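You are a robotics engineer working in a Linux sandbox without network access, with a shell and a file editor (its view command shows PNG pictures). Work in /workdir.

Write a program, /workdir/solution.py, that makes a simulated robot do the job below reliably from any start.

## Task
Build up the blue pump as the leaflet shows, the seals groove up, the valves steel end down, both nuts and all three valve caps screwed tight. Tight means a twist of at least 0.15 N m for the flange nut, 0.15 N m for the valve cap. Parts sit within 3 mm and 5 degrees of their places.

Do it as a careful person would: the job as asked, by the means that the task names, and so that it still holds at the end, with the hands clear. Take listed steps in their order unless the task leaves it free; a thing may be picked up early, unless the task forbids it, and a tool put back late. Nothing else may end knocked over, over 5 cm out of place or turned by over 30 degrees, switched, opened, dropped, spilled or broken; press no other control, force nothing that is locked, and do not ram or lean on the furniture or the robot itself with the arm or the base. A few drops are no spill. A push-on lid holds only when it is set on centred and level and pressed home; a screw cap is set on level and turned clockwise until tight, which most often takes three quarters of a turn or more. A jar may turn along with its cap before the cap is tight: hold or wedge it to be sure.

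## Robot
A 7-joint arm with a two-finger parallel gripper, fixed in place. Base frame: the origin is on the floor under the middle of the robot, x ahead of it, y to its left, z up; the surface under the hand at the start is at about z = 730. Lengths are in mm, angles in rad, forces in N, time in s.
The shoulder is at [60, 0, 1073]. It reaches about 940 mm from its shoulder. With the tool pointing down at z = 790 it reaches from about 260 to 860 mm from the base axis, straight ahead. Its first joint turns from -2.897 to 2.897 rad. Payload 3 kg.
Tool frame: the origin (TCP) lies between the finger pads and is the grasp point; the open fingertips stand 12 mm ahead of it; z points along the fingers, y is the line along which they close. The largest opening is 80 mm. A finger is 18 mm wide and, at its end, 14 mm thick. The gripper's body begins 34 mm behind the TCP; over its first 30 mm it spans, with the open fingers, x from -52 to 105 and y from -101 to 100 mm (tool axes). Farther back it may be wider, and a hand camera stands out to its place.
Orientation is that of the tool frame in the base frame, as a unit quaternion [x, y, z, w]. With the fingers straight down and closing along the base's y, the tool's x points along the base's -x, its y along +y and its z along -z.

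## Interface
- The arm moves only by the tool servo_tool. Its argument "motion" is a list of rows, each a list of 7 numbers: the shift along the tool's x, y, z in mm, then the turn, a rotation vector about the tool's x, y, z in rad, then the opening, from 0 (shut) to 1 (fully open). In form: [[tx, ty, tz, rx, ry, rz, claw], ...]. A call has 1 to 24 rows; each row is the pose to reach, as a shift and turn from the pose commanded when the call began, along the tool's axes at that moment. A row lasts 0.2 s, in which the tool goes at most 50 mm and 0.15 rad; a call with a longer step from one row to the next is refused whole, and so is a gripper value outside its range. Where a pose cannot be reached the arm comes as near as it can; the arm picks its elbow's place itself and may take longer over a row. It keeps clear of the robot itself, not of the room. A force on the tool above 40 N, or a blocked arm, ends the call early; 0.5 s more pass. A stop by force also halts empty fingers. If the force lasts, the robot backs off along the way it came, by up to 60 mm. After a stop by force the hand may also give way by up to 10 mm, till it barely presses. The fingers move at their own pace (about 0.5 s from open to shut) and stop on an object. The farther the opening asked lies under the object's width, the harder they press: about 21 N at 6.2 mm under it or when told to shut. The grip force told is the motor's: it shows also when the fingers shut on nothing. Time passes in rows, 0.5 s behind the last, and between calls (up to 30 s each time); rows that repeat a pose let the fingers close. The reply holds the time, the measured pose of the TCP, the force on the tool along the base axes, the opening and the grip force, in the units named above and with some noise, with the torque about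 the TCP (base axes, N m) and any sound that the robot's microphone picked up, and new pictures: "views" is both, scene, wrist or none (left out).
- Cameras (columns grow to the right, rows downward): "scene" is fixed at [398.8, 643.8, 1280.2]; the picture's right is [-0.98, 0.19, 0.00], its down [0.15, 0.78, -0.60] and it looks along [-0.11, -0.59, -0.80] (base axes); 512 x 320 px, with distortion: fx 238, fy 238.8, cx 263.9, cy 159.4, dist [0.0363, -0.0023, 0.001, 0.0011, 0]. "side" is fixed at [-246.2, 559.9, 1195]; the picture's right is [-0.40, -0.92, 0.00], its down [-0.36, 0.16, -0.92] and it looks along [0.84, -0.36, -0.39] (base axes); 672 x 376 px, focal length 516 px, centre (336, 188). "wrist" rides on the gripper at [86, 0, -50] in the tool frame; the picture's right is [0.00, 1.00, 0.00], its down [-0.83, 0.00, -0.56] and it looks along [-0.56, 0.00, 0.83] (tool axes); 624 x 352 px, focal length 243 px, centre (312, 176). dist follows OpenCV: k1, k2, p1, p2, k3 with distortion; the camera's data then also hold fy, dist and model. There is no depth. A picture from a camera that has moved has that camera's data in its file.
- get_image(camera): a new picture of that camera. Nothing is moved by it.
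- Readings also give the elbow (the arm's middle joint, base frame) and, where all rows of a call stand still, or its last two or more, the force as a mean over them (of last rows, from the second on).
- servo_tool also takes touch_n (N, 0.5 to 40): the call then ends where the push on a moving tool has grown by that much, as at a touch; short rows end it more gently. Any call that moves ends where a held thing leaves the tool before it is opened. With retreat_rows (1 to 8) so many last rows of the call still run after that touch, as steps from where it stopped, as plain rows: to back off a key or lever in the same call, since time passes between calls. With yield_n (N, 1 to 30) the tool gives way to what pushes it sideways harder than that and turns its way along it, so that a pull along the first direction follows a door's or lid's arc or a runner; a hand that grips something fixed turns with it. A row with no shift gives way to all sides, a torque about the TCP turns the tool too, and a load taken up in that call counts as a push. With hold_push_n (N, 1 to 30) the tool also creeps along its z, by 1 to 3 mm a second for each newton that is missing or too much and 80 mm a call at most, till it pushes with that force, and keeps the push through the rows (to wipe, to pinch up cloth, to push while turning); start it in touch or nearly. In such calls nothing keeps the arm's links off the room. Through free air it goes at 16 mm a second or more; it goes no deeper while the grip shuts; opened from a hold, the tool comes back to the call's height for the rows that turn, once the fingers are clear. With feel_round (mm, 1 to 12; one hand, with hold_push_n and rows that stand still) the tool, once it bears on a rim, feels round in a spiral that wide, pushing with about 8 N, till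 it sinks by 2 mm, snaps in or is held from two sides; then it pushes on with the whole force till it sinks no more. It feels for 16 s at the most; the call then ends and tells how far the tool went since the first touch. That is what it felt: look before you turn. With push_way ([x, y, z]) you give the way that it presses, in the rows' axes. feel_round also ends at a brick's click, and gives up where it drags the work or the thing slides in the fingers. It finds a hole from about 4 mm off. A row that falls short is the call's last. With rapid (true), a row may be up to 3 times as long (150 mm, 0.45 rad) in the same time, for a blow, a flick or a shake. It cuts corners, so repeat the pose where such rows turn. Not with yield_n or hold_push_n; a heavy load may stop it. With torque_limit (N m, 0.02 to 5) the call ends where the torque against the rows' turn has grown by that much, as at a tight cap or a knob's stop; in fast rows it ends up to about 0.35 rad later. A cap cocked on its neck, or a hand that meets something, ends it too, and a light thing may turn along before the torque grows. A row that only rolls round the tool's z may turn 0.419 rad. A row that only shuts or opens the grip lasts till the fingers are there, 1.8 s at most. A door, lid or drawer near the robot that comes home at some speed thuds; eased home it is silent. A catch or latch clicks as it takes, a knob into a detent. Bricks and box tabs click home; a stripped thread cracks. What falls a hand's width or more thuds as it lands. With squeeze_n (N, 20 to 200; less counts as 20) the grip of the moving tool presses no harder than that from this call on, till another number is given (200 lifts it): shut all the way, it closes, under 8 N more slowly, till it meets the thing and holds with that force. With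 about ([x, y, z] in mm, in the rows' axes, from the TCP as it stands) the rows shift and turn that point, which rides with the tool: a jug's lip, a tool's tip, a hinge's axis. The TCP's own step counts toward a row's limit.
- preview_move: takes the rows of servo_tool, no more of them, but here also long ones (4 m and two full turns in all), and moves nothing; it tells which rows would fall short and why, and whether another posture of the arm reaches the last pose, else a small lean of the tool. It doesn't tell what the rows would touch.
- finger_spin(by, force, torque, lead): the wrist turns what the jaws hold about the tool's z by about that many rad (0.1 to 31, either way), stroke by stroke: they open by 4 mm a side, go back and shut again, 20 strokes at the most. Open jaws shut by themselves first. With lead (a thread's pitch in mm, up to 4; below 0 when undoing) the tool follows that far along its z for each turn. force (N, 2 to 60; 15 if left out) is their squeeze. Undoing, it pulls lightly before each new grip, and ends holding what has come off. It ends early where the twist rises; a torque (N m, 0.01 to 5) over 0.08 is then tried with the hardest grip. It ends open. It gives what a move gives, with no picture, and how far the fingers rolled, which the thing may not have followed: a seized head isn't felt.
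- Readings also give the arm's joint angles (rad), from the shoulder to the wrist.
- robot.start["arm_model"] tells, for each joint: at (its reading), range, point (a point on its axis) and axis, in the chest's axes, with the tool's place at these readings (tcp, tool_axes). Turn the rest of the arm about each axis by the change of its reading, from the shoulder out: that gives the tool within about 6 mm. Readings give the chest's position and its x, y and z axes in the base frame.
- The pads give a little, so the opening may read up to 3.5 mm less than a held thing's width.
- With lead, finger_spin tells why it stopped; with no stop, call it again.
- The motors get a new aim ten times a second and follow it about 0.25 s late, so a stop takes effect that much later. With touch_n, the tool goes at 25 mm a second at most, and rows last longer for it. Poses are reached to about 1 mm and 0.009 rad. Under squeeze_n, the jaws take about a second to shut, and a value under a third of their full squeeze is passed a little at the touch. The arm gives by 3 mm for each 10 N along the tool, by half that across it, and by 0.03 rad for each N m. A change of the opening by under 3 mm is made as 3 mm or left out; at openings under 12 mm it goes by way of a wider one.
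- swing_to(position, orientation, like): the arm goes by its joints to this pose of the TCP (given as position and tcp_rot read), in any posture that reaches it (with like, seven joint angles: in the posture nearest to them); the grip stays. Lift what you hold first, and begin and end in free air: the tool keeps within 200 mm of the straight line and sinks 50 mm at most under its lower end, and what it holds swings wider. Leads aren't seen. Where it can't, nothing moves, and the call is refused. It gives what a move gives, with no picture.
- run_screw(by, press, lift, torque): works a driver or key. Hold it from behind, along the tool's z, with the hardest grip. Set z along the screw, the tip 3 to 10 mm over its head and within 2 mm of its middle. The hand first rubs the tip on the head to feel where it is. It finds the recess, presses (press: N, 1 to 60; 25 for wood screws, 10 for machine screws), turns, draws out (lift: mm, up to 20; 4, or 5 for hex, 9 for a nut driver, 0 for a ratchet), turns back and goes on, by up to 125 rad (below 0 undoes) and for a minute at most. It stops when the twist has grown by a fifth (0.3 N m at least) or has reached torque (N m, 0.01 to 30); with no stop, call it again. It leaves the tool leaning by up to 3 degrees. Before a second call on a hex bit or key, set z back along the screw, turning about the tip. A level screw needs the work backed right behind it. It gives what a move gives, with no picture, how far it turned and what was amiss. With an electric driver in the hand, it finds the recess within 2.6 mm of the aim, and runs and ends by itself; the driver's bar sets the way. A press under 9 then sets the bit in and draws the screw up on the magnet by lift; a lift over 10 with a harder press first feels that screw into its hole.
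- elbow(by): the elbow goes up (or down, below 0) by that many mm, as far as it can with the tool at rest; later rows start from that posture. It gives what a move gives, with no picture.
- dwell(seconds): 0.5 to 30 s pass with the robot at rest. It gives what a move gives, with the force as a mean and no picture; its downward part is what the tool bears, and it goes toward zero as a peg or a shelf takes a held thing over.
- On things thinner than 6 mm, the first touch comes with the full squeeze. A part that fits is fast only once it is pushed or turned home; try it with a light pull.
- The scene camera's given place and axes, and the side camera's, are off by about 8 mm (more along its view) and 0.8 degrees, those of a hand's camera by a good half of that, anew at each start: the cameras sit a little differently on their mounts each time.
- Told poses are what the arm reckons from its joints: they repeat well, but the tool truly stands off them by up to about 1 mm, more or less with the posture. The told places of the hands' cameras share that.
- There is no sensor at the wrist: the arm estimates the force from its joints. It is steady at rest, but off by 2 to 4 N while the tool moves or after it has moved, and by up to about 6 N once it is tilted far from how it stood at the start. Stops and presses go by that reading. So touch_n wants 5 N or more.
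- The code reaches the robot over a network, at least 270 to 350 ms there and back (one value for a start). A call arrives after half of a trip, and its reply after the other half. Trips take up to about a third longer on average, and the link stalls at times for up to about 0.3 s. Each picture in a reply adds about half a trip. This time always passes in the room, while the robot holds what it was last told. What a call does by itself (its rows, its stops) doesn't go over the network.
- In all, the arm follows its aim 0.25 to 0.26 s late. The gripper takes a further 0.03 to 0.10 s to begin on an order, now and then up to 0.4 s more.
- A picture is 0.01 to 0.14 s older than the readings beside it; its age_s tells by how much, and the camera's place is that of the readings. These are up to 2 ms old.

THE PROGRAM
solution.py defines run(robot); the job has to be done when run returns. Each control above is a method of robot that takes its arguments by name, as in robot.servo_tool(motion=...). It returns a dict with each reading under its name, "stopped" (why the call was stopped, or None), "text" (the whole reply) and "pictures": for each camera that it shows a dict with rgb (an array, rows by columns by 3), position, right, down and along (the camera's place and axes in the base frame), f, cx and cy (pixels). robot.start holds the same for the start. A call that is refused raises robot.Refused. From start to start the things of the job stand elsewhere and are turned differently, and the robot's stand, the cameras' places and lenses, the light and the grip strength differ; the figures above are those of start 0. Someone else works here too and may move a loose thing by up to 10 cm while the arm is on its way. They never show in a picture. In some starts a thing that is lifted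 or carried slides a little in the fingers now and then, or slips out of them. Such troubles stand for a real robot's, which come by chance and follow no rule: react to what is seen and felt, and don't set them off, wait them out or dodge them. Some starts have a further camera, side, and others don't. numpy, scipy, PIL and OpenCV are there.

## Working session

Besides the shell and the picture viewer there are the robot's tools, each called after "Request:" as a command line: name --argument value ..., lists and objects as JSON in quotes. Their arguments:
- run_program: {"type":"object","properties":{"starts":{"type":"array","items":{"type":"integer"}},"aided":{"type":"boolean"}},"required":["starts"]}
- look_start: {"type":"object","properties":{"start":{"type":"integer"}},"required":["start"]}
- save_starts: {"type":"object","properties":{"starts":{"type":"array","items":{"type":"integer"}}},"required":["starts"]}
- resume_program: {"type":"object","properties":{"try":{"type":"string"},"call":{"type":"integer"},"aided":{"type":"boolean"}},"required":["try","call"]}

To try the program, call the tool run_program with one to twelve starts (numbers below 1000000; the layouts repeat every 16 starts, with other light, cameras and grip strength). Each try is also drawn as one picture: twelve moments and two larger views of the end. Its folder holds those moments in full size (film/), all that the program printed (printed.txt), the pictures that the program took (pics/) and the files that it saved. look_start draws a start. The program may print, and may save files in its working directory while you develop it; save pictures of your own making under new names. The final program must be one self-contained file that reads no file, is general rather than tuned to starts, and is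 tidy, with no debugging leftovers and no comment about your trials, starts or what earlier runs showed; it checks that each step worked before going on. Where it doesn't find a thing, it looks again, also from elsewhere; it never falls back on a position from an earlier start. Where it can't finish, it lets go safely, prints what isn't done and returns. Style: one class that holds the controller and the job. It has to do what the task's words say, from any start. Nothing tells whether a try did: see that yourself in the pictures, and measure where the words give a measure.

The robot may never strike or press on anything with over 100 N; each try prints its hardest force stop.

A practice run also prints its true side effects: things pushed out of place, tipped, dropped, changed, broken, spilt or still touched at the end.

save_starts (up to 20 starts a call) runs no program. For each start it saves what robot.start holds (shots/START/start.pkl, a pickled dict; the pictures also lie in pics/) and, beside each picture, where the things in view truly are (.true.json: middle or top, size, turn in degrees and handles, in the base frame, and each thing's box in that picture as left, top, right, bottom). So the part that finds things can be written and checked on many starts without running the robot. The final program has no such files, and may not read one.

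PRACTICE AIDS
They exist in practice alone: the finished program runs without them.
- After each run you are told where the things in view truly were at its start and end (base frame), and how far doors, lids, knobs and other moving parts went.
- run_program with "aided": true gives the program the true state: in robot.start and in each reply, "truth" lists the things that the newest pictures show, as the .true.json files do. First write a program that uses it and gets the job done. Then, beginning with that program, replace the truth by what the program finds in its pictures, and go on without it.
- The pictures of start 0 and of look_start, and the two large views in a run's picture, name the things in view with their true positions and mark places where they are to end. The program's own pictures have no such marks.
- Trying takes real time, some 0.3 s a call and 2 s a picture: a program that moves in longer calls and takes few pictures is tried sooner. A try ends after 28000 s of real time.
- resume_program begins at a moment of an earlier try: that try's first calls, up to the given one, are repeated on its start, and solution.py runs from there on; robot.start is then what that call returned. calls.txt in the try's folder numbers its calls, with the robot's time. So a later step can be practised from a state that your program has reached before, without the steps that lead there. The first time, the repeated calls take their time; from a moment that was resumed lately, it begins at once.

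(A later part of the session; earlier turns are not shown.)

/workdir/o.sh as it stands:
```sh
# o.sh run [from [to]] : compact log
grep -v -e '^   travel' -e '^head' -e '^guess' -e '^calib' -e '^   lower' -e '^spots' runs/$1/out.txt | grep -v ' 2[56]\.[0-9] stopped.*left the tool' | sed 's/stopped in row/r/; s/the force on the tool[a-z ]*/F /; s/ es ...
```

```bash
cd /workdir && awk '/^def DEV/{f=1} f' runs/038_start31/solution.py; cat runs/038_start31/out.txt | cut -c1-170 | grep -v '!! tilted' | tail -40; cat ed.py
```

```text
def DEV(job):
    job.note(job.robot.start); job.opening=62
    job.to_height(900,30)
    for roll in (0.45,0.58,0.7):
        c,face,t=HD(job)
        if t['tilt']<20: break
        yaw=face-math.pi/2; job.opening=62
        job.go(c+120*UP,yaw); job.go(c+46*UP,yaw,step=5,touch_n=8); job.settle(c+46*UP,yaw)
        job.jaws(0); SHOW(job,'head','shut'); height=job.position[2]-BENCH
        job.to_height(job.position[2]+20,5)
        face=job.back+math.pi; d=heading(face); yaw=face-math.pi/2
        rim=job.on_bench(-185,70,BENCH)
        side=1 if tool_axes(yaw)[:,1]@d>0 else -1
        def pose(tau,r,opening):
            # top finger's inner tip edge on the top face
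            T=rim+(height-14)*(-math.cos(tau)*d+math.sin(tau)*UP)+49*(math.sin(tau)*d+math.cos(tau)*UP)
            R=tool_axes(yaw,np.array([side*r,0,0]))
            return T-R@[0,side*opening/2,12],R
        p,R=pose(math.pi/2-roll,roll,49)
        DBG('z axis . d',R[:,2]@d)
        lean=np.array([side*roll,0,0])
        job.go(p+25*UP,yaw,lean,step=10); job.settle(p+12*UP,yaw,lean)
        SHOW(job,'head',f'rolled {job.force} {_L.calls[-1][2]["joint angles"]}')
        job.lower(p[2]-2,6)
        SHOW(job,'head',f'down {job.force} {job.position-p}')
        origin=job.position,job.axes
        for k in range(4):
            rows=[]; origin=job.position,job.axes
            for j in range(1,6):
                s=(5*k+j)/20; job.opening=51+29*s
                rows+=job.rows([pose((math.pi/2-roll)*(1-s)+0.35*s,roll*(1-0.8*s),job.opening)],origin)
            job.note(job.robot.servo_tool(motion=rows,views='none'))
            SHOW(job,'head',f'{k} {job.force}')
        job.to_height(900,10)
        SHOW(job,'head','end')
shut 8 [366.1 293.4 776.2] w 49.5 24.2 [([365.0, 292.0, 753.0], 143.0, 86)]
z axis . d 0.43
rolled [-0.2  0.1 -6.1] [0.983, 0.389, -0.199, 2.342, 0.091, 0.864, -1.656] 14 [358.9 288.4 792.8] w 48.8 23.4 [([351.0, 281.0, 771.0], 135.0, 64)]
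   lower 3.34 True [ 0.5  0.4 -6.2]
   lower 3.44 True [ 0.6  0.2 -6.5]
down [ 0.6  0.2 -6.5] [-0.13 -0.47  1.44] 17 [358.6 287.8 781.9] w 48.8 23.0 [([351.0, 281.0, 760.0], 135.0, 64)]
0 [-1.  -0.8 -0.3] 19 [369.3 299.  785.7] w 57.1 0.0 [([346.0, 278.0, 756.0], 137.0, 84)]
1 [-1.1 -1.2 -1.4] 21 [378.4 308.6 791.1] w 65.3 0.0 [([346.0, 278.0, 756.0], 137.0, 84)]
2 [-1.2 -1.  -0.6] 23 [389.1 319.  793.7] w 71.3 0.0 [([346.0, 278.0, 756.0], 137.0, 84)]
3 [-1.  -2.7  0.3] 25 [398.9 328.8 795.2] w 79.9 0.0 [([346.0, 278.0, 756.0], 137.0, 84)]
end 27 [398.8 327.8 900.5] w 79.9 0.1 [([346.0, 278.0, 756.0], 137.0, 84)]
shut 37 [346.5 278.2 776.5] w 49.5 23.9 [([345.0, 277.0, 756.0], 137.0, 85)]
z axis . d 0.55
rolled [ 0.6 -0.2 -5.7] [0.983, 0.471, -0.206, 2.211, 0.094, 1.051, -1.655] 43 [363.8 292.9 792.4] w 48.8 23.0 [([354.0, 285.0, 773.0], 136.0, 57)]
   lower 2.75 True [-0.2  0.  -6.4]
   lower 1.75 True [-0.7 -0.9 -5.1]
down [-0.7 -0.9 -5.1] [ 0.53  0.15 -0.25] 46 [364.  293.2 780.4] w 48.8 23.1 [([354.0, 285.0, 761.0], 135.0, 57)]
0 [-0.7 -1.2 -2.1] 48 [372.6 302.3 784.1] w 56.4 0.1 [([358.0, 292.0, 753.0], 141.0, 85)]
1 [-0.4 -1.5 -1.2] 50 [381.5 311.1 788.7] w 65.3 0.2 [([358.0, 292.0, 753.0], 141.0, 85)]
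2 [-1.5 -1.4 -1.1] 52 [391.  320.8 792.6] w 71.6 0.1 [([358.0, 292.0, 753.0], 141.0, 85)]
3 [-1.8  0.  -0.8] 54 [398.7 329.5 794.2] w 77.5 0.0 [([358.0, 292.0, 753.0], 141.0, 85)]
end 56 [399.3 329.5 900. ] w 77.5 0.1 [([358.0, 292.0, 753.0], 141.0, 85)]
shut 61 [358.3 291.9 775.9] w 49.5 24.5 [([357.0, 291.0, 753.0], 141.0, 86)]
z axis . d 0.64
rolled [-0.5  0.4 -5.2] [0.988, 0.557, -0.215, 2.084, 0.099, 1.222, -1.672] 67 [367.5 297.2 791.5] w 48.8 23.3 [([356.0, 286.0, 773.0], 135.0, 49)]
   lower 3.24 True [ 0.2 -0.2 -4.3]
   lower 3.24 True [ 0.4 -0.2 -3.5]
down [ 0.4 -0.2 -3.5] [0.15 0.24 1.24] 70 [367.6 297.3 780.6] w 48.8 23.0 [([356.0, 286.0, 762.0], 135.0, 49)]
0 [-1.6 -1.2  1.5] 72 [375.7 305.2 783. ] w 58.4 1.0 [([359.0, 289.0, 762.0], 135.0, 42)]
1 [-0.5 -0.3 -1.3] 74 [384.3 313.9 785.9] w 65.3 0.0 [([382.0, 313.0, 755.0], 135.0, 0)]
2 [-1.4  0.  -1.3] 76 [391.5 321.2 788.8] w 71.3 0.0 [([382.0, 313.0, 755.0], 135.0, 0)]
3 [-2.  -0.3 -0.9] 78 [399.  328.5 793.4] w 79.9 0.1 [([382.0, 313.0, 755.0], 135.0, 0)]
end 80 [399.2 328.9 900.4] w 79.9 0.1 [([382.0, 313.0, 755.0], 135.0, 0)]
wall 150.91 cpu 0.73
def sub(f,a,b):
    s=open('/workdir/src/'+f).read(); assert s.count(a)==1,(f,a,s.count(a)); open('/workdir/src/'+f,'w').write(s.replace(a,b))
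def between(f,a,b,new):
    s=open('/workdir/src/'+f).read(); i=s.index(a); j=s.index(b,i) if b else len(s); open('/workdir/src/'+f,'w').write(s[:i]+new+s[j:])
```

```bash
cd /workdir && awk '/^def DEV/{f=1} f' runs/039_start31/solution.py; W=170 sh o.sh 039_start31 | grep -v '!! tilted' | grep -v '^things' | head -60
```

```text
def DEV(job):
    job.held=None; job.survey()
    step,along=job.to_do[0]; DBG(step.kind.name)
    job.install(step,along); SHOW(job,'head','end')
draw [432.77 358.9 730. ] namespace(position=array([449.4 , 375.51, 781.5 ]), yaw=np.float64(7.068029799828838), lean=array([ 0. , -0.15, 0. ]), opening=36, merit=np.floa
pick 62 head [412.22 339.62] yaw 2.35 [-0.17 0. 0. ] 10
 refind head [-1.58 0.87] str 1 share 0.58 true [412, 339, 753] yaw 135.0 tilt 85 z [727, 779]
 down [ 0.16 -0.59 -0.8 ] 
 shut [-0.14 0.21 0.1 ] 49.2 24.1 
 inhand shut #76 w 49.2 f 24.1 tool [ 2.91 2.18 24.09] tilt 86 yaw 134.0
tipping 78 namespace(position=array([331.54, 394.86, 779.7 ]), yaw=np.float64(7.337471526066649), lean=array([-0.75, 0. , 0. ]), opening=53, merit=np.float64(10.127815677
 inhand tipping #82 w 49.2 f 24.2 tool [ 2.18 1.88 24.61] tilt 52 yaw 60.0
pick 140 head [351.32 381.03] yaw 1.04 [0 0 0] 12
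 refind head [0.57 1.53] str 1 share 0.6 true [352, 380, 753] yaw 59.0 tilt 85 z [727, 779]
 down [ 0.01 0.54 -0.5 ] 
 shut [-0.19 0.54 -0.4 ] 49.5 24.2 
 inhand shut #150 w 49.5 f 24.2 tool [ 2.5 -1.9 23.6] tilt 86 yaw 59.0
tipping 152 namespace(position=array([331.83, 394.69, 779.33]), yaw=np.float64(7.332305444365228), lean=array([-0.75, 0. , 0. ]), opening=53, merit=np.float64(10.12558699
 !! 154 [332, 395.2, 815.1] 0.0 r 6: the held thing left the tool; the commanded pose is 
 inhand tipping #156 w 0.0 f 16.7 tool [ 1.8 21.44 43.71] tilt 85 yaw 60.0
pick 211 head [341.49 387.29] yaw 1.02 [0 0 0] 12
 refind head [2.13 1.14] str 1 share 0.56 true [343, 386, 753] yaw 60.0 tilt 85 z [727, 779]
 down [0.78 0.27 0.2 ] 
 shut [ 0.08 -0.03 -0.5 ] 49.5 23.5 
 inhand shut #227 w 49.5 f 23.5 tool [ 1.93 -1.6 23.49] tilt 86 yaw 59.0
tipping 229 namespace(position=array([348.71, 434.33, 779.26]), yaw=np.float64(7.307532836621508), lean=array([-0.75, 0. , 0. ]), opening=53, merit=np.float64(9.893398879
 inhand tipping #233 w 48.8 f 22.6 tool [ 2.84 0.46 25.7 ] tilt 47 yaw 59.0
pick 264 head [373.74 415.61] yaw 1.02 [0 0 0] 12
 refind head [1.04 1.54] str 1 share 0.59 true [374, 415, 753] yaw 59.0 tilt 85 z [727, 779]
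 down [ 0.32 -0.15 0.1 ] 
 shut [-0.58 0.55 -0.3 ] 49.5 23.4 
 inhand shut #276 w 49.5 f 23.4 tool [ 2.44 -1.11 23.7 ] tilt 85 yaw 58.0
tipping 278 namespace(position=array([331.77, 394.73, 779.41]), yaw=np.float64(7.332902956721496), lean=array([-0.75, 0. , 0. ]), opening=53, merit=np.float64(10.12581488
 inhand tipping #282 w 48.8 f 22.6 tool [ 2.63 -0.32 25.56] tilt 47 yaw 60.0
pick 313 head [355.08 377.84] yaw 1.03 [0 0 0] 12
 refind head [ 0.54 -0.64] str 1 share 0.52 true [356, 378, 753] yaw 60.0 tilt 85 z [727, 779]
 down [ 0.19 -0.2 0.2 ] 
 shut [-0.01 0.1 0.4 ] 49.5 24.2 
 inhand shut #320 w 49.5 f 24.2 tool [-0.46 -1.25 24.41] tilt 86 yaw 60.0
tipping 322 namespace(position=array([331.36, 394.97, 779.92]), yaw=np.float64(7.321228762752234), lean=array([-0.75, 0. , 0. ]), opening=53, merit=np.float64(10.11948165
 inhand tipping #330 w 48.8 f 22.9 tool [ 0.31 0.2 26.45] tilt 47 yaw 59.0
wall 587.37 cpu 27.77
```

```bash
cd /workdir && W=190 sh o.sh 026_start25 | awk '/pick .* cap/{f=1} f' | head -40; for r in runs/02[56]*; do grep -A6 '^  set 84' $r/out.txt | grep -e spin -e set | awk '{printf "%s %s %s %s %s | ",$1,$2,$3,$4,$5} /twist/{print ""}'; done | cut -c1-200 | head -40
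```

```text
pick 592 cap [529.44 552.74] yaw 2.62 [0. 0. 0.] 12
 refind cap [0.63 0.1 ] str 0.79 share 0.83 true [582, 451, 739] yaw -62.0 tilt 0 z [730, 749]
 down [0.03 0.16 0. ] 
 shut [-0.07 0.16 -0.1 ] 23.6 25.1 
 inhand shut #605 w 23.6 f 25.1 tool [96.16 62.17 10.71] tilt 0 yaw -62.0
 inhand hover #610 w 23.6 f 25.7 tool [ 55.22 73.65 156.6 ] tilt 0 yaw 18.0 refit [-0.16 -0.78] 0.05 0.41
 set 843.1
 !! 617 [346.6, 547.4, 872.2] 27.4 F 40 N (the readings are from 
 spin [346.6 547.4 872.2] 7.5 F 40 N (the readings are from 27.4
 !! 619 [361.9, 550.3, 871.8] 22.8 r 1: F 43 N (the 
 !! 622 [368.3, 548.1, 868.4] 27.7 r 1: F 43 N (the 
 spin [368.6 543.7 870.2] 8.38 the grip shut on nothing 0.0
 spin [368.6 543.7 870.2] 0.0 the jaws are shut, and hold nothing 0.0
 spin [368.6 543.7 870.2] 0.0 the jaws are shut, and hold nothing 0.0
 spin [368.6 543.7 870.2] 0.0 the jaws are shut, and hold nothing 0.0
 spin [368.6 543.7 870.2] 0.0 the jaws are shut, and hold nothing 0.0
 spin [368.6 543.7 870.2] 0.0 the jaws are shut, and hold nothing 0.0
 spin [368.6 543.7 870.2] 0.0 the jaws are shut, and hold nothing 0.0
 press 0.3
wall 1854.16 cpu 13.72
set 842.7    | spin [ 545.1 -219.6 861.9] | spin [ 545.3 -219.9 861.6] | 
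set 843.1    | spin [ 545.3 -169.9 860.9] | spin [ 544.8 -169.6 860. | 
set 843.8    | spin [ 545. -119.6 861.1] | spin [ 545.6 -119.8 859.6] | 
set 842.8    | spin [576.4 265. 860.8] 12.01 | spin [576.9 264.9 860.3] 6.74 | 
set 843.4    | spin [541.4 300.6 860.7] 12.01 | spin [542.1 300.8 859.5] 7.58 | 
set 843.2    | spin [505.9 336.1 860.1] 12.01 | spin [506.6 335.9 859.1] 6.54 | 
set 843.3    | spin [ 371. -541.3 858.4] | spin [ 370.7 -541.3 858.1] | 
set 843.2    | spin [ 406.2 -506.1 860. | spin [ 406.5 -506.1 858.6] | 
set 843.2    | spin [ 441.5 -470.8 869.5] | spin [ 441.7 -471.1 867.4] | 
set 843.2    | spin [506. 336.5 861. ] | spin [506. 336. 859.9] 6.56 | 
set 843.3    | spin [469.7 371.3 859.5] 12.01 | spin [470.7 371.5 858.5] 6.82 | 
set 842.4    | spin [435.3 406.9 860.4] 12.01 | spin [435.2 406.2 857.8] 6.68 | 
set 843.1    | spin [346.6 547.4 872.2] 7.5 | spin [368.6 543.7 870.2] 8.38 | spin [368.6 543.7 870.2] 0.0 | set 843.1    | spin [436.2 335.4 861.3] 12.01 | spin [435.9 335.7 860.3] 6.84 | 
set 842.9    | spin [399.9 370.8 859.5] 12.01 | spin [400.4 370.9 858.9] 6.14 | 
set 843.0    | spin [364.8 406. 859.9] 11.52 | spin [365.2 406.1 860. ] | 
```

```bash
cd /workdir; ls; ls src x runs | head -120; cat mk.sh mkx.sh; wc -l src/*.py
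```

```text
__pycache__
cl.py
crops.py
devlog.py
ed.py
exp.py
fit0.py
geo.py
last.py
lib0.py
lib1.py
mk.sh
mkdev.py
mkds.py
mkih.py
mkmaps.py
mkx.sh
mont.py
o.sh
pics
rp.py
rs.py
runs
shots
solution.py
src
src_v1
src_v2
st.py
start0
t1.py
t10.py
t11.py
t12.py
t13.py
t14.py
t15.py
t16.py
t17.py
t18.py
t19.py
t2.py
t20.py
t21.py
t22.py
t23.py
t24.py
t25.py
t26.py
t27.py
t28.py
t3.py
t4.py
t5.py
t6.py
t7.py
t8.py
t9.py
v
x
runs:
002_start7
003_start7
005_start0
005_start1
005_start2
005_start3
005_start4
005_start5
005_start6
005_start8
006_start1
007_start1
008_start1
009_start1
010_start1
011_start1
012_start1
013_start1
014_start1
015_start1
016_start1
017_start1
018_start1
019_start1
020_start1
021_start14
021_start9
022_start0
022_start1
022_start2
022_start3
022_start4
022_start5
022_start6
022_start7
023_start10
023_start11
023_start12
023_start13
023_start14
023_start15
023_start3
023_start4
023_start8
023_start9
024_start1
025_start10
025_start13
025_start14
025_start2
025_start4
025_start9
026_start25
026_start28
026_start29
026_start31
027_start31
028_start31
029_start31
030_start31
031_start25
032_start31
033_start31
034_start31
035_start31
036_start31
037_start31
038_start31
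039_start31
040_start31
041_start2
041_start28
041_start29
042_start14
042_start2
042_start28
042_start29
042_start7
043_start0
044_start14
044_start28
044_start29
044_start7
045_start10
045_start14
045_start2
045_start28
045_start29
045_start7

src:
a_head.py
b_arm.py
c_cam.py
d_see.py
dev.py
e_plan.py
f_job.py
z_tmp.py

x:
a.py
pre.py
seal.py
seal2.py
seal3.py
seal4.py
cd /workdir && cat src/a_head.py src/b_arm.py src/c_cam.py src/d_see.py src/e_plan.py src/f_job.py src/dev.py > solution.py && python3 -m py_compile solution.py
cd /workdir && cat src/a_head.py src/b_arm.py src/c_cam.py src/d_see.py src/e_plan.py src/f_job.py src/dev.py x/pre.py $1 > solution.py && python3 -m py_compile solution.py
  273 src/a_head.py
  110 src/b_arm.py
  250 src/c_cam.py
  250 src/d_see.py
   69 src/dev.py
  142 src/e_plan.py
  329 src/f_job.py
   19 src/z_tmp.py
 1442 total
```

```bash
cd /workdir; cat src/a_head.py src/b_arm.py
```

```text
"""Builds up the blue triplex pump: dowels, retainers, seals, head, nuts, valves and caps."""
import math
from types import SimpleNamespace

import cv2
import numpy as np
from scipy import ndimage
from scipy.spatial.transform import Rotation

# Lengths in mm, angles in rad. Heights are in the base frame.
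BENCH = 730.0
PLATE = BENCH + 64               # the pump's face, which carries the plungers and the studs
PLUNGER_TOP = PLATE + 28
STUD_TOP = PLATE + 63
HEAD_HEIGHT = 49.0
HEAD_TOP = PLATE + HEAD_HEIGHT
VALVE_FOOT = 5.5                 # how high the valve's steel end reaches
PLUNGERS = (-50.0, 0.0, 50.0)    # places along the pump, from its middle
STUDS = (-92.0, 92.0)
TRAVEL = STUD_TOP + 48           # the TCP's height on the way, clear of the studs
FINGERTIP = 12.0                 # how far the fingertips stand ahead of the TCP
SHOULDER = np.array([60.0, 0.0, 1073.0])
UP = np.array([0.0, 0.0, 1.0])
LEVEL = np.zeros(3)
MOUNT_SLACK = np.array([8, 8, 12, 0.015, 0.015, 0.015, 0.004])    # how far the hand camera's data may be off


def kind_of_part(name, rings, bore, flats, grip, looks):
    """`rings` gives radius and height from the foot to the top. `grip` gives the TCP's height above the foot and
    the opening that the jaws read when they hold it. `looks` gives, against the mat, the ranges of the lightness
    and the warmth of its rim and of the lightness of its middle."""
    return SimpleNamespace(name=name, rings=rings, radius=rings[0][0], height=rings[-1][1], bore=bore, flats=flats,
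                           grip_height=grip[0], grip_width=grip[1], looks=np.array(looks), big=name == 'head')


DOWEL = kind_of_part('dowel', ((7.5, 0), (7.5, 12)), 5.3, 0, (14, 14), ((-0.7, 0.4), (-0.1, 0.4), (-3, -0.5)))
RETAINER = kind_of_part('retainer', ((16, 0), (16, 10)), 9.3, 0, (14, 31), ((-0.3, 2), (0.2, 2), (-3, -0.2)))
SEAL = kind_of_part('seal', ((14, 0), (14, 8)), 9.25, 0, (13.5, 26), ((-3, -0.7), (-0.1, 0.4), (-3, -0.2)))
NUT = kind_of_part('nut', ((12, 0), (12, 2.5), (9, 14)), 5, 17, (17, 16.2), ((-0.2, 0.7), (-0.1, 0.2), (-3, -0.5)))
VALVE = kind_of_part('valve', ((8, 0), (7.9, 24)), 0, 0, (27, 14.6), ((0.55, 2), (0.15, 0.55), (0.5, 2)))
CAP = kind_of_part('cap', ((13, 0), (13, 19)), 0, 24, (20, 23.2), ((-0.3, 2), (0.6, 2), (-0.3, 2)))
HEAD = kind_of_part('head', ((27, 0), (27, HEAD_HEIGHT)), 0, 0, (41, 47.2), ())
LYING_HEAD = kind_of_part('head', HEAD.rings, 0, 0, (47, 49.3), ())
JET = kind_of_part('stray jet', ((7, 0), (9, 7), (9, 13), (6, 20)), 0, 0, (0, 0), ((-0.3, 2), (0.6, 2), (-0.5, 2)))
UNKNOWN = kind_of_part('unknown thing', ((17, 0), (17, 26)), 0, 0, (0, 0), ())


def leaflet_step(kind, places, rim, release, seat, probe=0.0, push=8):
    """The part's foot meets `rim` where it is off its place, is let go at `release` and ends at `seat`.
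    The fingertips, `probe` apart, then press on its top with the force `push`."""
    return SimpleNamespace(kind=kind, places=places, rim=rim, release=release, seat=seat, probe=probe, push=push)


STEPS = (leaflet_step(DOWEL, STUDS, STUD_TOP, PLATE + 22, PLATE, 12),
         leaflet_step(RETAINER, PLUNGERS, PLUNGER_TOP, PLATE + 10, PLATE, 20.5),
         leaflet_step(SEAL, PLUNGERS, PLUNGER_TOP, PLATE + 13, PLATE + RETAINER.height, 20.5, 13),
         leaflet_step(HEAD, (0.0,), STUD_TOP, PLATE, PLATE, 28, 15),
         leaflet_step(NUT, STUDS, STUD_TOP, STUD_TOP - 9, HEAD_TOP, 12),
         leaflet_step(VALVE, PLUNGERS, HEAD_TOP - 7, HEAD_TOP - 13, HEAD_TOP - 16),
         leaflet_step(CAP, PLUNGERS, HEAD_TOP + 8, HEAD_TOP - 4, HEAD_TOP - 4.5))
TIPPING = 0.75                   # the roll at which the head nearly balances on the rim of its foot
THREAD_PITCH = 1.5
TIGHT = 0.3                      # N m
SEARCH = ((0, 0), (1.3, 0), (-1.3, 0), (2.6, 0), (-2.6, 0), (0, 1), (0, -1), (3.9, 0), (-3.9, 0))    # tool x, y


def turn(vector):
    return Rotation.from_rotvec(vector).as_matrix()


def heading(angle):
    return np.array([math.cos(angle), math.sin(angle), 0.0])


def bearing(position):
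    """The direction in which the arm points to reach a place."""
    return math.atan2(position[1] - SHOULDER[1], position[0] - SHOULDER[0])


def wrap(angle):
    return (angle + math.pi) % (2 * math.pi) - math.pi


def at_height(position, z):
    return np.array([position[0], position[1], z], float)


def ramp(value, low, high):
    return np.clip((value - low) / (high - low), 0, 1)


def blur(image, sigma):
    """A wide Gaussian blur, worked out at a quarter of the size."""
    small = cv2.resize(image, None, fx=0.25, fy=0.25, interpolation=cv2.INTER_AREA)
    return cv2.resize(cv2.GaussianBlur(small, (0, 0), sigma / 4), image.shape[1::-1])


def disc(radius):
    size = 2 * round(radius) + 1
    return cv2.getStructuringElement(cv2.MORPH_ELLIPSE, (size, size))


def box(half_x, half_y, low, high):
    return np.array([(x, y, z) for x in (-half_x, half_x) for y in (-half_y, half_y) for z in (low, high)], float)


def post(y, radius, low, high):
    return np.vstack([arc((0, y, z), radius, 10)[:, :3] for z in (low, high)])


def tool_axes(yaw, lean=LEVEL):
    """Fingers down and the hand camera looking toward `yaw`; `lean` rolls and pitches the hand from there."""
    return turn(yaw * UP) @ turn(lean) @ np.diag([-1.0, 1.0, -1.0])


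def pitched(angle):
    """The lean that lifts the hand camera and tips its view down, toward the vertical."""
    return np.array([0.0, angle, 0.0])


def stretch(position, axes):
    """The distance from the shoulder to the wrist at this pose; 719 with the arm straight."""
    last_joint = position - 207 * axes[:, 2] - SHOULDER
    axial = last_joint @ axes[:, 2]
    return math.hypot(math.sqrt(last_joint @ last_joint - axial ** 2) - 88, axial)


def wrist_points(position, axes):
    """Points on the underside of the wrist and the forearm at this pose."""
    last_joint = position - 207 * axes[:, 2]
    aside = np.cross(axes[:, 2], SHOULDER - last_joint)
    aside /= np.linalg.norm(aside)
    wrist = last_joint + 88 * np.cross(aside, axes[:, 2])
    inward = (SHOULDER - wrist) / np.linalg.norm(SHOULDER - wrist)
    a, b = np.meshgrid(np.arange(-120, 121, 12), np.arange(-36, 160, 12))
    return wrist + a.reshape(-1, 1) * aside + b.reshape(-1, 1) * inward - 58 * UP


def hand_points(opening):
    """Points on the fingers, the gripper's body, its camera and the wrist, in the tool frame."""
    def sheet(xs, ys, zs, spacing=6):
        spans = [np.linspace(*span, 1 + math.ceil((span[1] - span[0]) / spacing)) for span in (xs, ys, zs)]
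        return np.stack(np.meshgrid(*spans), -1).reshape(-1, 3)

    finger = np.vstack([sheet((-9, 9), (opening / 2, opening / 2 + thick), (z, z), 5)
                        for thick, z in ((14, 12), (18, 2), (22, -8), (26, -18))])
    return np.vstack([
        finger, finger * [1, -1, 1], sheet((-22, 22), (-102, 102), (-34, -34)),
        sheet((-32, 32), (-60, 60), (-45, -45), 8), sheet((-26, 26), (-102, 102), (-115, -55), 30),
        sheet((-52, -30), (-15, 15), (-43, -43)), sheet((76, 110), (-15, 15), (-45, -45)),
        sheet((-52, 110), (-15, 15), (-84, -72), 15), *[arc((0, 0, z), 50, 16)[:, :3] for z in (-120, -170, -220)]])


def segment(a, b, count):
    """Points and tangents along a straight edge."""
    a, b = np.array(a, float), np.array(b, float)
    along = (np.arange(count)[:, None] + 0.5) / count
    return np.hstack([a + (b - a) * along, np.tile((b - a) / np.linalg.norm(b - a), (count, 1))])


def arc(centre, radius, count, middle=0.0, sweep=2 * math.pi):
    """Points and tangents along a level arc."""
    a = middle + sweep * ((np.arange(count) + 0.5) / count - 0.5)
    x, y, zero = np.cos(a), np.sin(a), np.zeros(count)
    return np.hstack([np.array(centre) + radius * np.stack([x, y, zero], 1), np.stack([-y, x, zero], 1)])


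def flanks(centre, radius, low, high, count, eye):
    """The two outline edges of an upright cylinder, as seen from `eye`."""
    toward = eye[:2] - centre
    facing = math.atan2(toward[1], toward[0])
    aside = math.acos(min(1.0, radius / np.linalg.norm(toward)))
    feet = [centre + radius * heading(facing + side)[:2] for side in (-aside, aside)]
    return np.vstack([segment((*foot, low), (*foot, high), count) for foot in feet])


def slab(half_x, half_y, low, high, eye, spacing=5.0):
    """The outline of a flat box: its lower edges on the sides that face `eye`, else its upper ones."""
    corners = [(half_x, -half_y), (half_x, half_y), (-half_x, half_y), (-half_x, -half_y)]
    facing = [eye[0] > half_x, eye[1] > half_y, eye[0] < -half_x, eye[1] < -half_y]
    edges = []
    for a, b, near in zip(corners, corners[1:] + corners[:1], facing):
        z = low if near else high
        edges.append(segment((*a, z), (*b, z), int(math.dist(a, b) / spacing)))
    return np.vstack(edges)


def unhidden(edges, eye, half_x, half_y, z):
    """Drops the edge points that a level rectangle at height z hides from `eye`."""
    share = (z - edges[:, 2]) / (eye[2] - edges[:, 2])
    crossing = edges[:, :2] + share[:, None] * (eye[:2] - edges[:, :2])
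    return edges[(share <= 0) | (abs(crossing[:, 0]) > half_x) | (abs(crossing[:, 1]) > half_y)]


def pump_edges(eye):
    """Edges of the bare pump; x across it, y along it, z above the bench."""
    base = unhidden(unhidden(slab(52, 112, 2, 6.7, eye), eye, 27, 109, 58), eye, 39, 88, 37)
    plungers = [arc((0, y, 90.6), 9, 24) for y in PLUNGERS]
    studs = [flanks(np.array([0, y]), 4.8, 71, 121, 10, eye) for y in STUDS]
    return np.vstack([base, slab(24.15, 106.1, 51.6, 63.9, eye), *plungers, *studs])


def head_edges(eye):
    """Edges on top of the head, in the same axes."""
    bosses = [arc((0, y, HEAD_HEIGHT), radius, 24) for y in PLUNGERS for radius in (20, 12)]
    ears = [arc((0, y, HEAD_HEIGHT), radius, 16) for y in STUDS for radius in (12.5, 5.4)]
    return np.vstack(bosses + ears)


def lying_edges(eye):
    """Edges of the head on its side, its top toward x."""
    rims = [arc((0, y, z), radius, 9, math.pi, 2.2) for z in (0, HEAD_HEIGHT)
            for places, radius in ((PLUNGERS, 20), (STUDS, 12.5)) for y in places]
    webs = [segment((x, side * y, 2), (x, side * y, 30), 5) for side in (-1, 1)
            for x, y in ((-9, 17.9), (-9, 32.1), (-9, 67.9), (-9, 83.3), (0, 104.5))]
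    tube = [segment((-20, -60, z), (-20, 60, z), 24) for z in (33, 43)]
    edges, tipped = np.vstack(rims + webs + tube), turn([0, math.radians(85), 0])
    return np.hstack([(edges[:, :3] - HEAD_HEIGHT / 2 * UP) @ tipped.T + 23 * UP, edges[:, 3:] @ tipped.T])


def upright_pattern(across, along):
    """Weights that answer to the pale rings on top of the head."""
    boss, ear = [np.min([np.hypot(across, along - at) for at in places], 0) for places in (PLUNGERS, STUDS)]
    rings, holes, around = [zone / zone.sum() for zone in (
        (abs(boss - 16) < 4) | (abs(ear - 9) < 3.5), ear < 4.5,
        (abs(boss - 30) < 5) & (abs(across) > 25) | (abs(ear - 19) < 5) & (abs(along) > 78))]
    return rings - 0.3 * holes - 0.7 * around


def lying_pattern(across, along):
    """Weights that answer to the outline of the head on its side."""
    body, sides, ends = [zone / zone.sum() for zone in (
        (abs(across) < 22) & (abs(along) < 102), (abs(abs(across) - 33) < 6) & (abs(along) < 102),
        (abs(across) < 22) & (abs(abs(along) - 112) < 6))]
    return body - 0.5 * sides - 0.3 * ends


def hexagon(flats, z):
    corners = [(*(flats / math.sqrt(3) * heading(k * math.pi / 3))[:2], z) for k in range(7)]
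    return np.vstack([segment(a, b, 7)[1:-1] for a, b in zip(corners, corners[1:])])


def part_edges(kind, eye):
    """Edges of an upright small part, from the middle of its foot."""
    top, facing = kind.rings[-1][0], math.atan2(eye[1], eye[0])
    edges = [hexagon(kind.flats, kind.height - 1.2) if kind.flats else arc((0, 0, kind.height - 0.6), top, 28)]
    if kind is not CAP:
        edges.append(arc((0, 0, VALVE_FOOT if kind is VALVE else 0.7), kind.radius, 14, facing, 2.8))
    if kind.bore:
        edges.append(arc((0, 0, kind.height - 0.4), kind.bore, 20))
    if not kind.flats and np.hypot(*eye[:2]) > 0.3 * eye[2]:
        edges.append(flanks(np.zeros(2), kind.radius, kind.height / 4, kind.height - 1, 3, eye))
    return np.vstack(edges)


def pump_solids():
    """Convex bodies that make up the bare pump."""
    return [box(52, 112, 0, 7), box(40, 92, 0, 48), box(25, 107, 0, 64), box(12, 122, 0, 45),
            *[post(y, 9.5, 64, 92) for y in PLUNGERS], *[post(y, 5.5, 64, 127) for y in STUDS]]


def head_solids(foot):
    return [box(25, 77, foot, foot + HEAD_HEIGHT), *[post(y, 13.5, foot, foot + HEAD_HEIGHT) for y in STUDS],
            box(9, 92, foot, foot + HEAD_HEIGHT)]




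def solids_of(kind):
    """Convex bodies that make up a loose thing."""
    if kind.big:
        return head_solids(0) if kind is HEAD else [box(26, 106, 0, HEAD_HEIGHT)]
    return [post(0, kind.radius + 1, 0, kind.height)]
class PumpBuilder:
    """Moves the arm, reads the pictures and does the job."""

    def __init__(self, robot):
        self.robot = robot
        self.note(robot.start)
        self.opening = self.width
        self.mount = np.zeros(7)     # the hand camera's error: shift, turn, focal length
        self.pump = None             # middle of the pump's foot
        self.back = None             # direction from the bench's front to its back
        self.mat = None              # colour of the mat
        self.bench = None            # grid over the bench, for the three maps that follow
        self.tape = None             # where the yellow lines run
        self.bare = None             # where nothing big stands on the mat
        self.fixed = None            # how tall the big things are
        self.things = []             # the loose things on the bench
        self.surveys = 0
        self.failed = []             # grips that did not work
        self.to_do = [(step, along) for step in STEPS for along in step.places]
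        self.held = None
        self.head_on = False

    # ------------------------------------------------------------------ arm

    def note(self, reply):
        """Keeps the readings of a reply. Yaw is unwrapped to the range that the last joint allows."""
        self.stopped = reply.get('stopped') or ('out of reach' if 'out of reach' in reply.get('text', '') else '')
        self.position = np.array(reply['position'], float)
        self.axes = Rotation.from_quat(reply['tcp_rot']).as_matrix()
        self.width = reply['gripper_width']
        self.squeeze = reply['grasp_force']
        self.force = np.array(reply['wrist_force'], float)
        pointing = self.axes[:, 2]
        tip = np.cross(-UP, pointing)
        tip *= math.acos(np.clip(-pointing[2], -1, 1)) / max(np.linalg.norm(tip), 1e-9)
        looking = -(turn(-tip) @ self.axes)[:, 0]
        self.yaw = self.unwrap(math.atan2(looking[1], looking[0]), self.position)
        self.lean = tip @ turn(self.yaw * UP)
        return reply

    @staticmethod
    def unwrap(yaw, position):
        middle = bearing(position) + 0.79
        return middle + wrap(yaw - middle)

    def rows(self, poses, origin):
        """Poses in the base frame as rows of a call that begins at the pose `origin`."""
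        position, axes = origin
        return [[*map(float, axes.T @ (p - position)), *map(float, Rotation.from_matrix(axes.T @ r).as_rotvec()),
                 float(np.clip(self.opening / 80, 0, 1))] for p, r in poses]

    def follow(self, poses, **options):
        """Runs through the poses. Tells whether it got to the last one without a stop."""
        origin = self.position, self.axes
        for first in range(0, len(poses), 20):
            chunk = poses[first:first + 20]
            self.note(self.robot.servo_tool(motion=self.rows(chunk, origin), views='none', **options))
            if self.stopped:
                return False
            origin = chunk[-1]
        return True

    @staticmethod
    def line(start, end, step):
        """Poses between two stations, each given as position, yaw and lean."""
        (p0, yaw0, lean0), (p1, yaw1, lean1) = start, end
        swing = abs(yaw1 - yaw0) + np.linalg.norm(lean1 - lean0)
        count = max(1, math.ceil(np.linalg.norm(p1 - p0) / step), math.ceil(swing / 0.135))
        return [(p0 + (p1 - p0) * t, tool_axes(yaw0 + (yaw1 - yaw0) * t, lean0 + (lean1 - lean0) * t))
                for t in np.arange(1, count + 1) / count]

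    def go(self, position, yaw, lean=LEVEL, step=45.0, **options):
        """A straight move. It carries on where the robot stops it for a grip that has gone slack."""
        end = np.array(position, float), self.unwrap(yaw, position), lean
        for _ in range(8):
            self.follow(self.line((self.position, self.yaw, self.lean), end, step), **options)
            if 'left the tool' not in self.stopped:
                break
        return not self.stopped

    def to_height(self, z, step, **options):
        return self.go(at_height(self.position, z), self.yaw, self.lean, step, **options)

    def lower(self, z, push=7):
        """Goes down to this height, or onto what is in the way. A touch counts once it repeats."""
        for _ in range(6):
            before = self.position[2]
            self.to_height(z, 2, touch_n=push)
            DBG('   lower', self.position[2] - z, bool(self.stopped), self.force)
            if not z + 1 < self.position[2] < before - 1:
                return

    def settle(self, position, yaw, lean=LEVEL, tolerance=0.45):
        """Works off the small error that a move leaves."""
        axes = tool_axes(yaw, lean)
        for _ in range(5):
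            off = position - self.position
            twist = Rotation.from_matrix(axes @ self.axes.T).as_rotvec()
            if np.linalg.norm(off[:2]) < tolerance and abs(off[2]) < 0.8 and np.linalg.norm(twist) < 0.009:
                return
            gain = min(0.7, 30 / np.linalg.norm(off), 0.1 / max(np.linalg.norm(twist), 1e-9))
            self.follow([(self.position + gain * off, turn(gain * twist) @ self.axes)])

    def stay(self, rows, **options):
        return self.follow([(self.position, self.axes)] * rows, **options)

    def jaws(self, opening):
        self.opening = opening
        self.stay(3)
```

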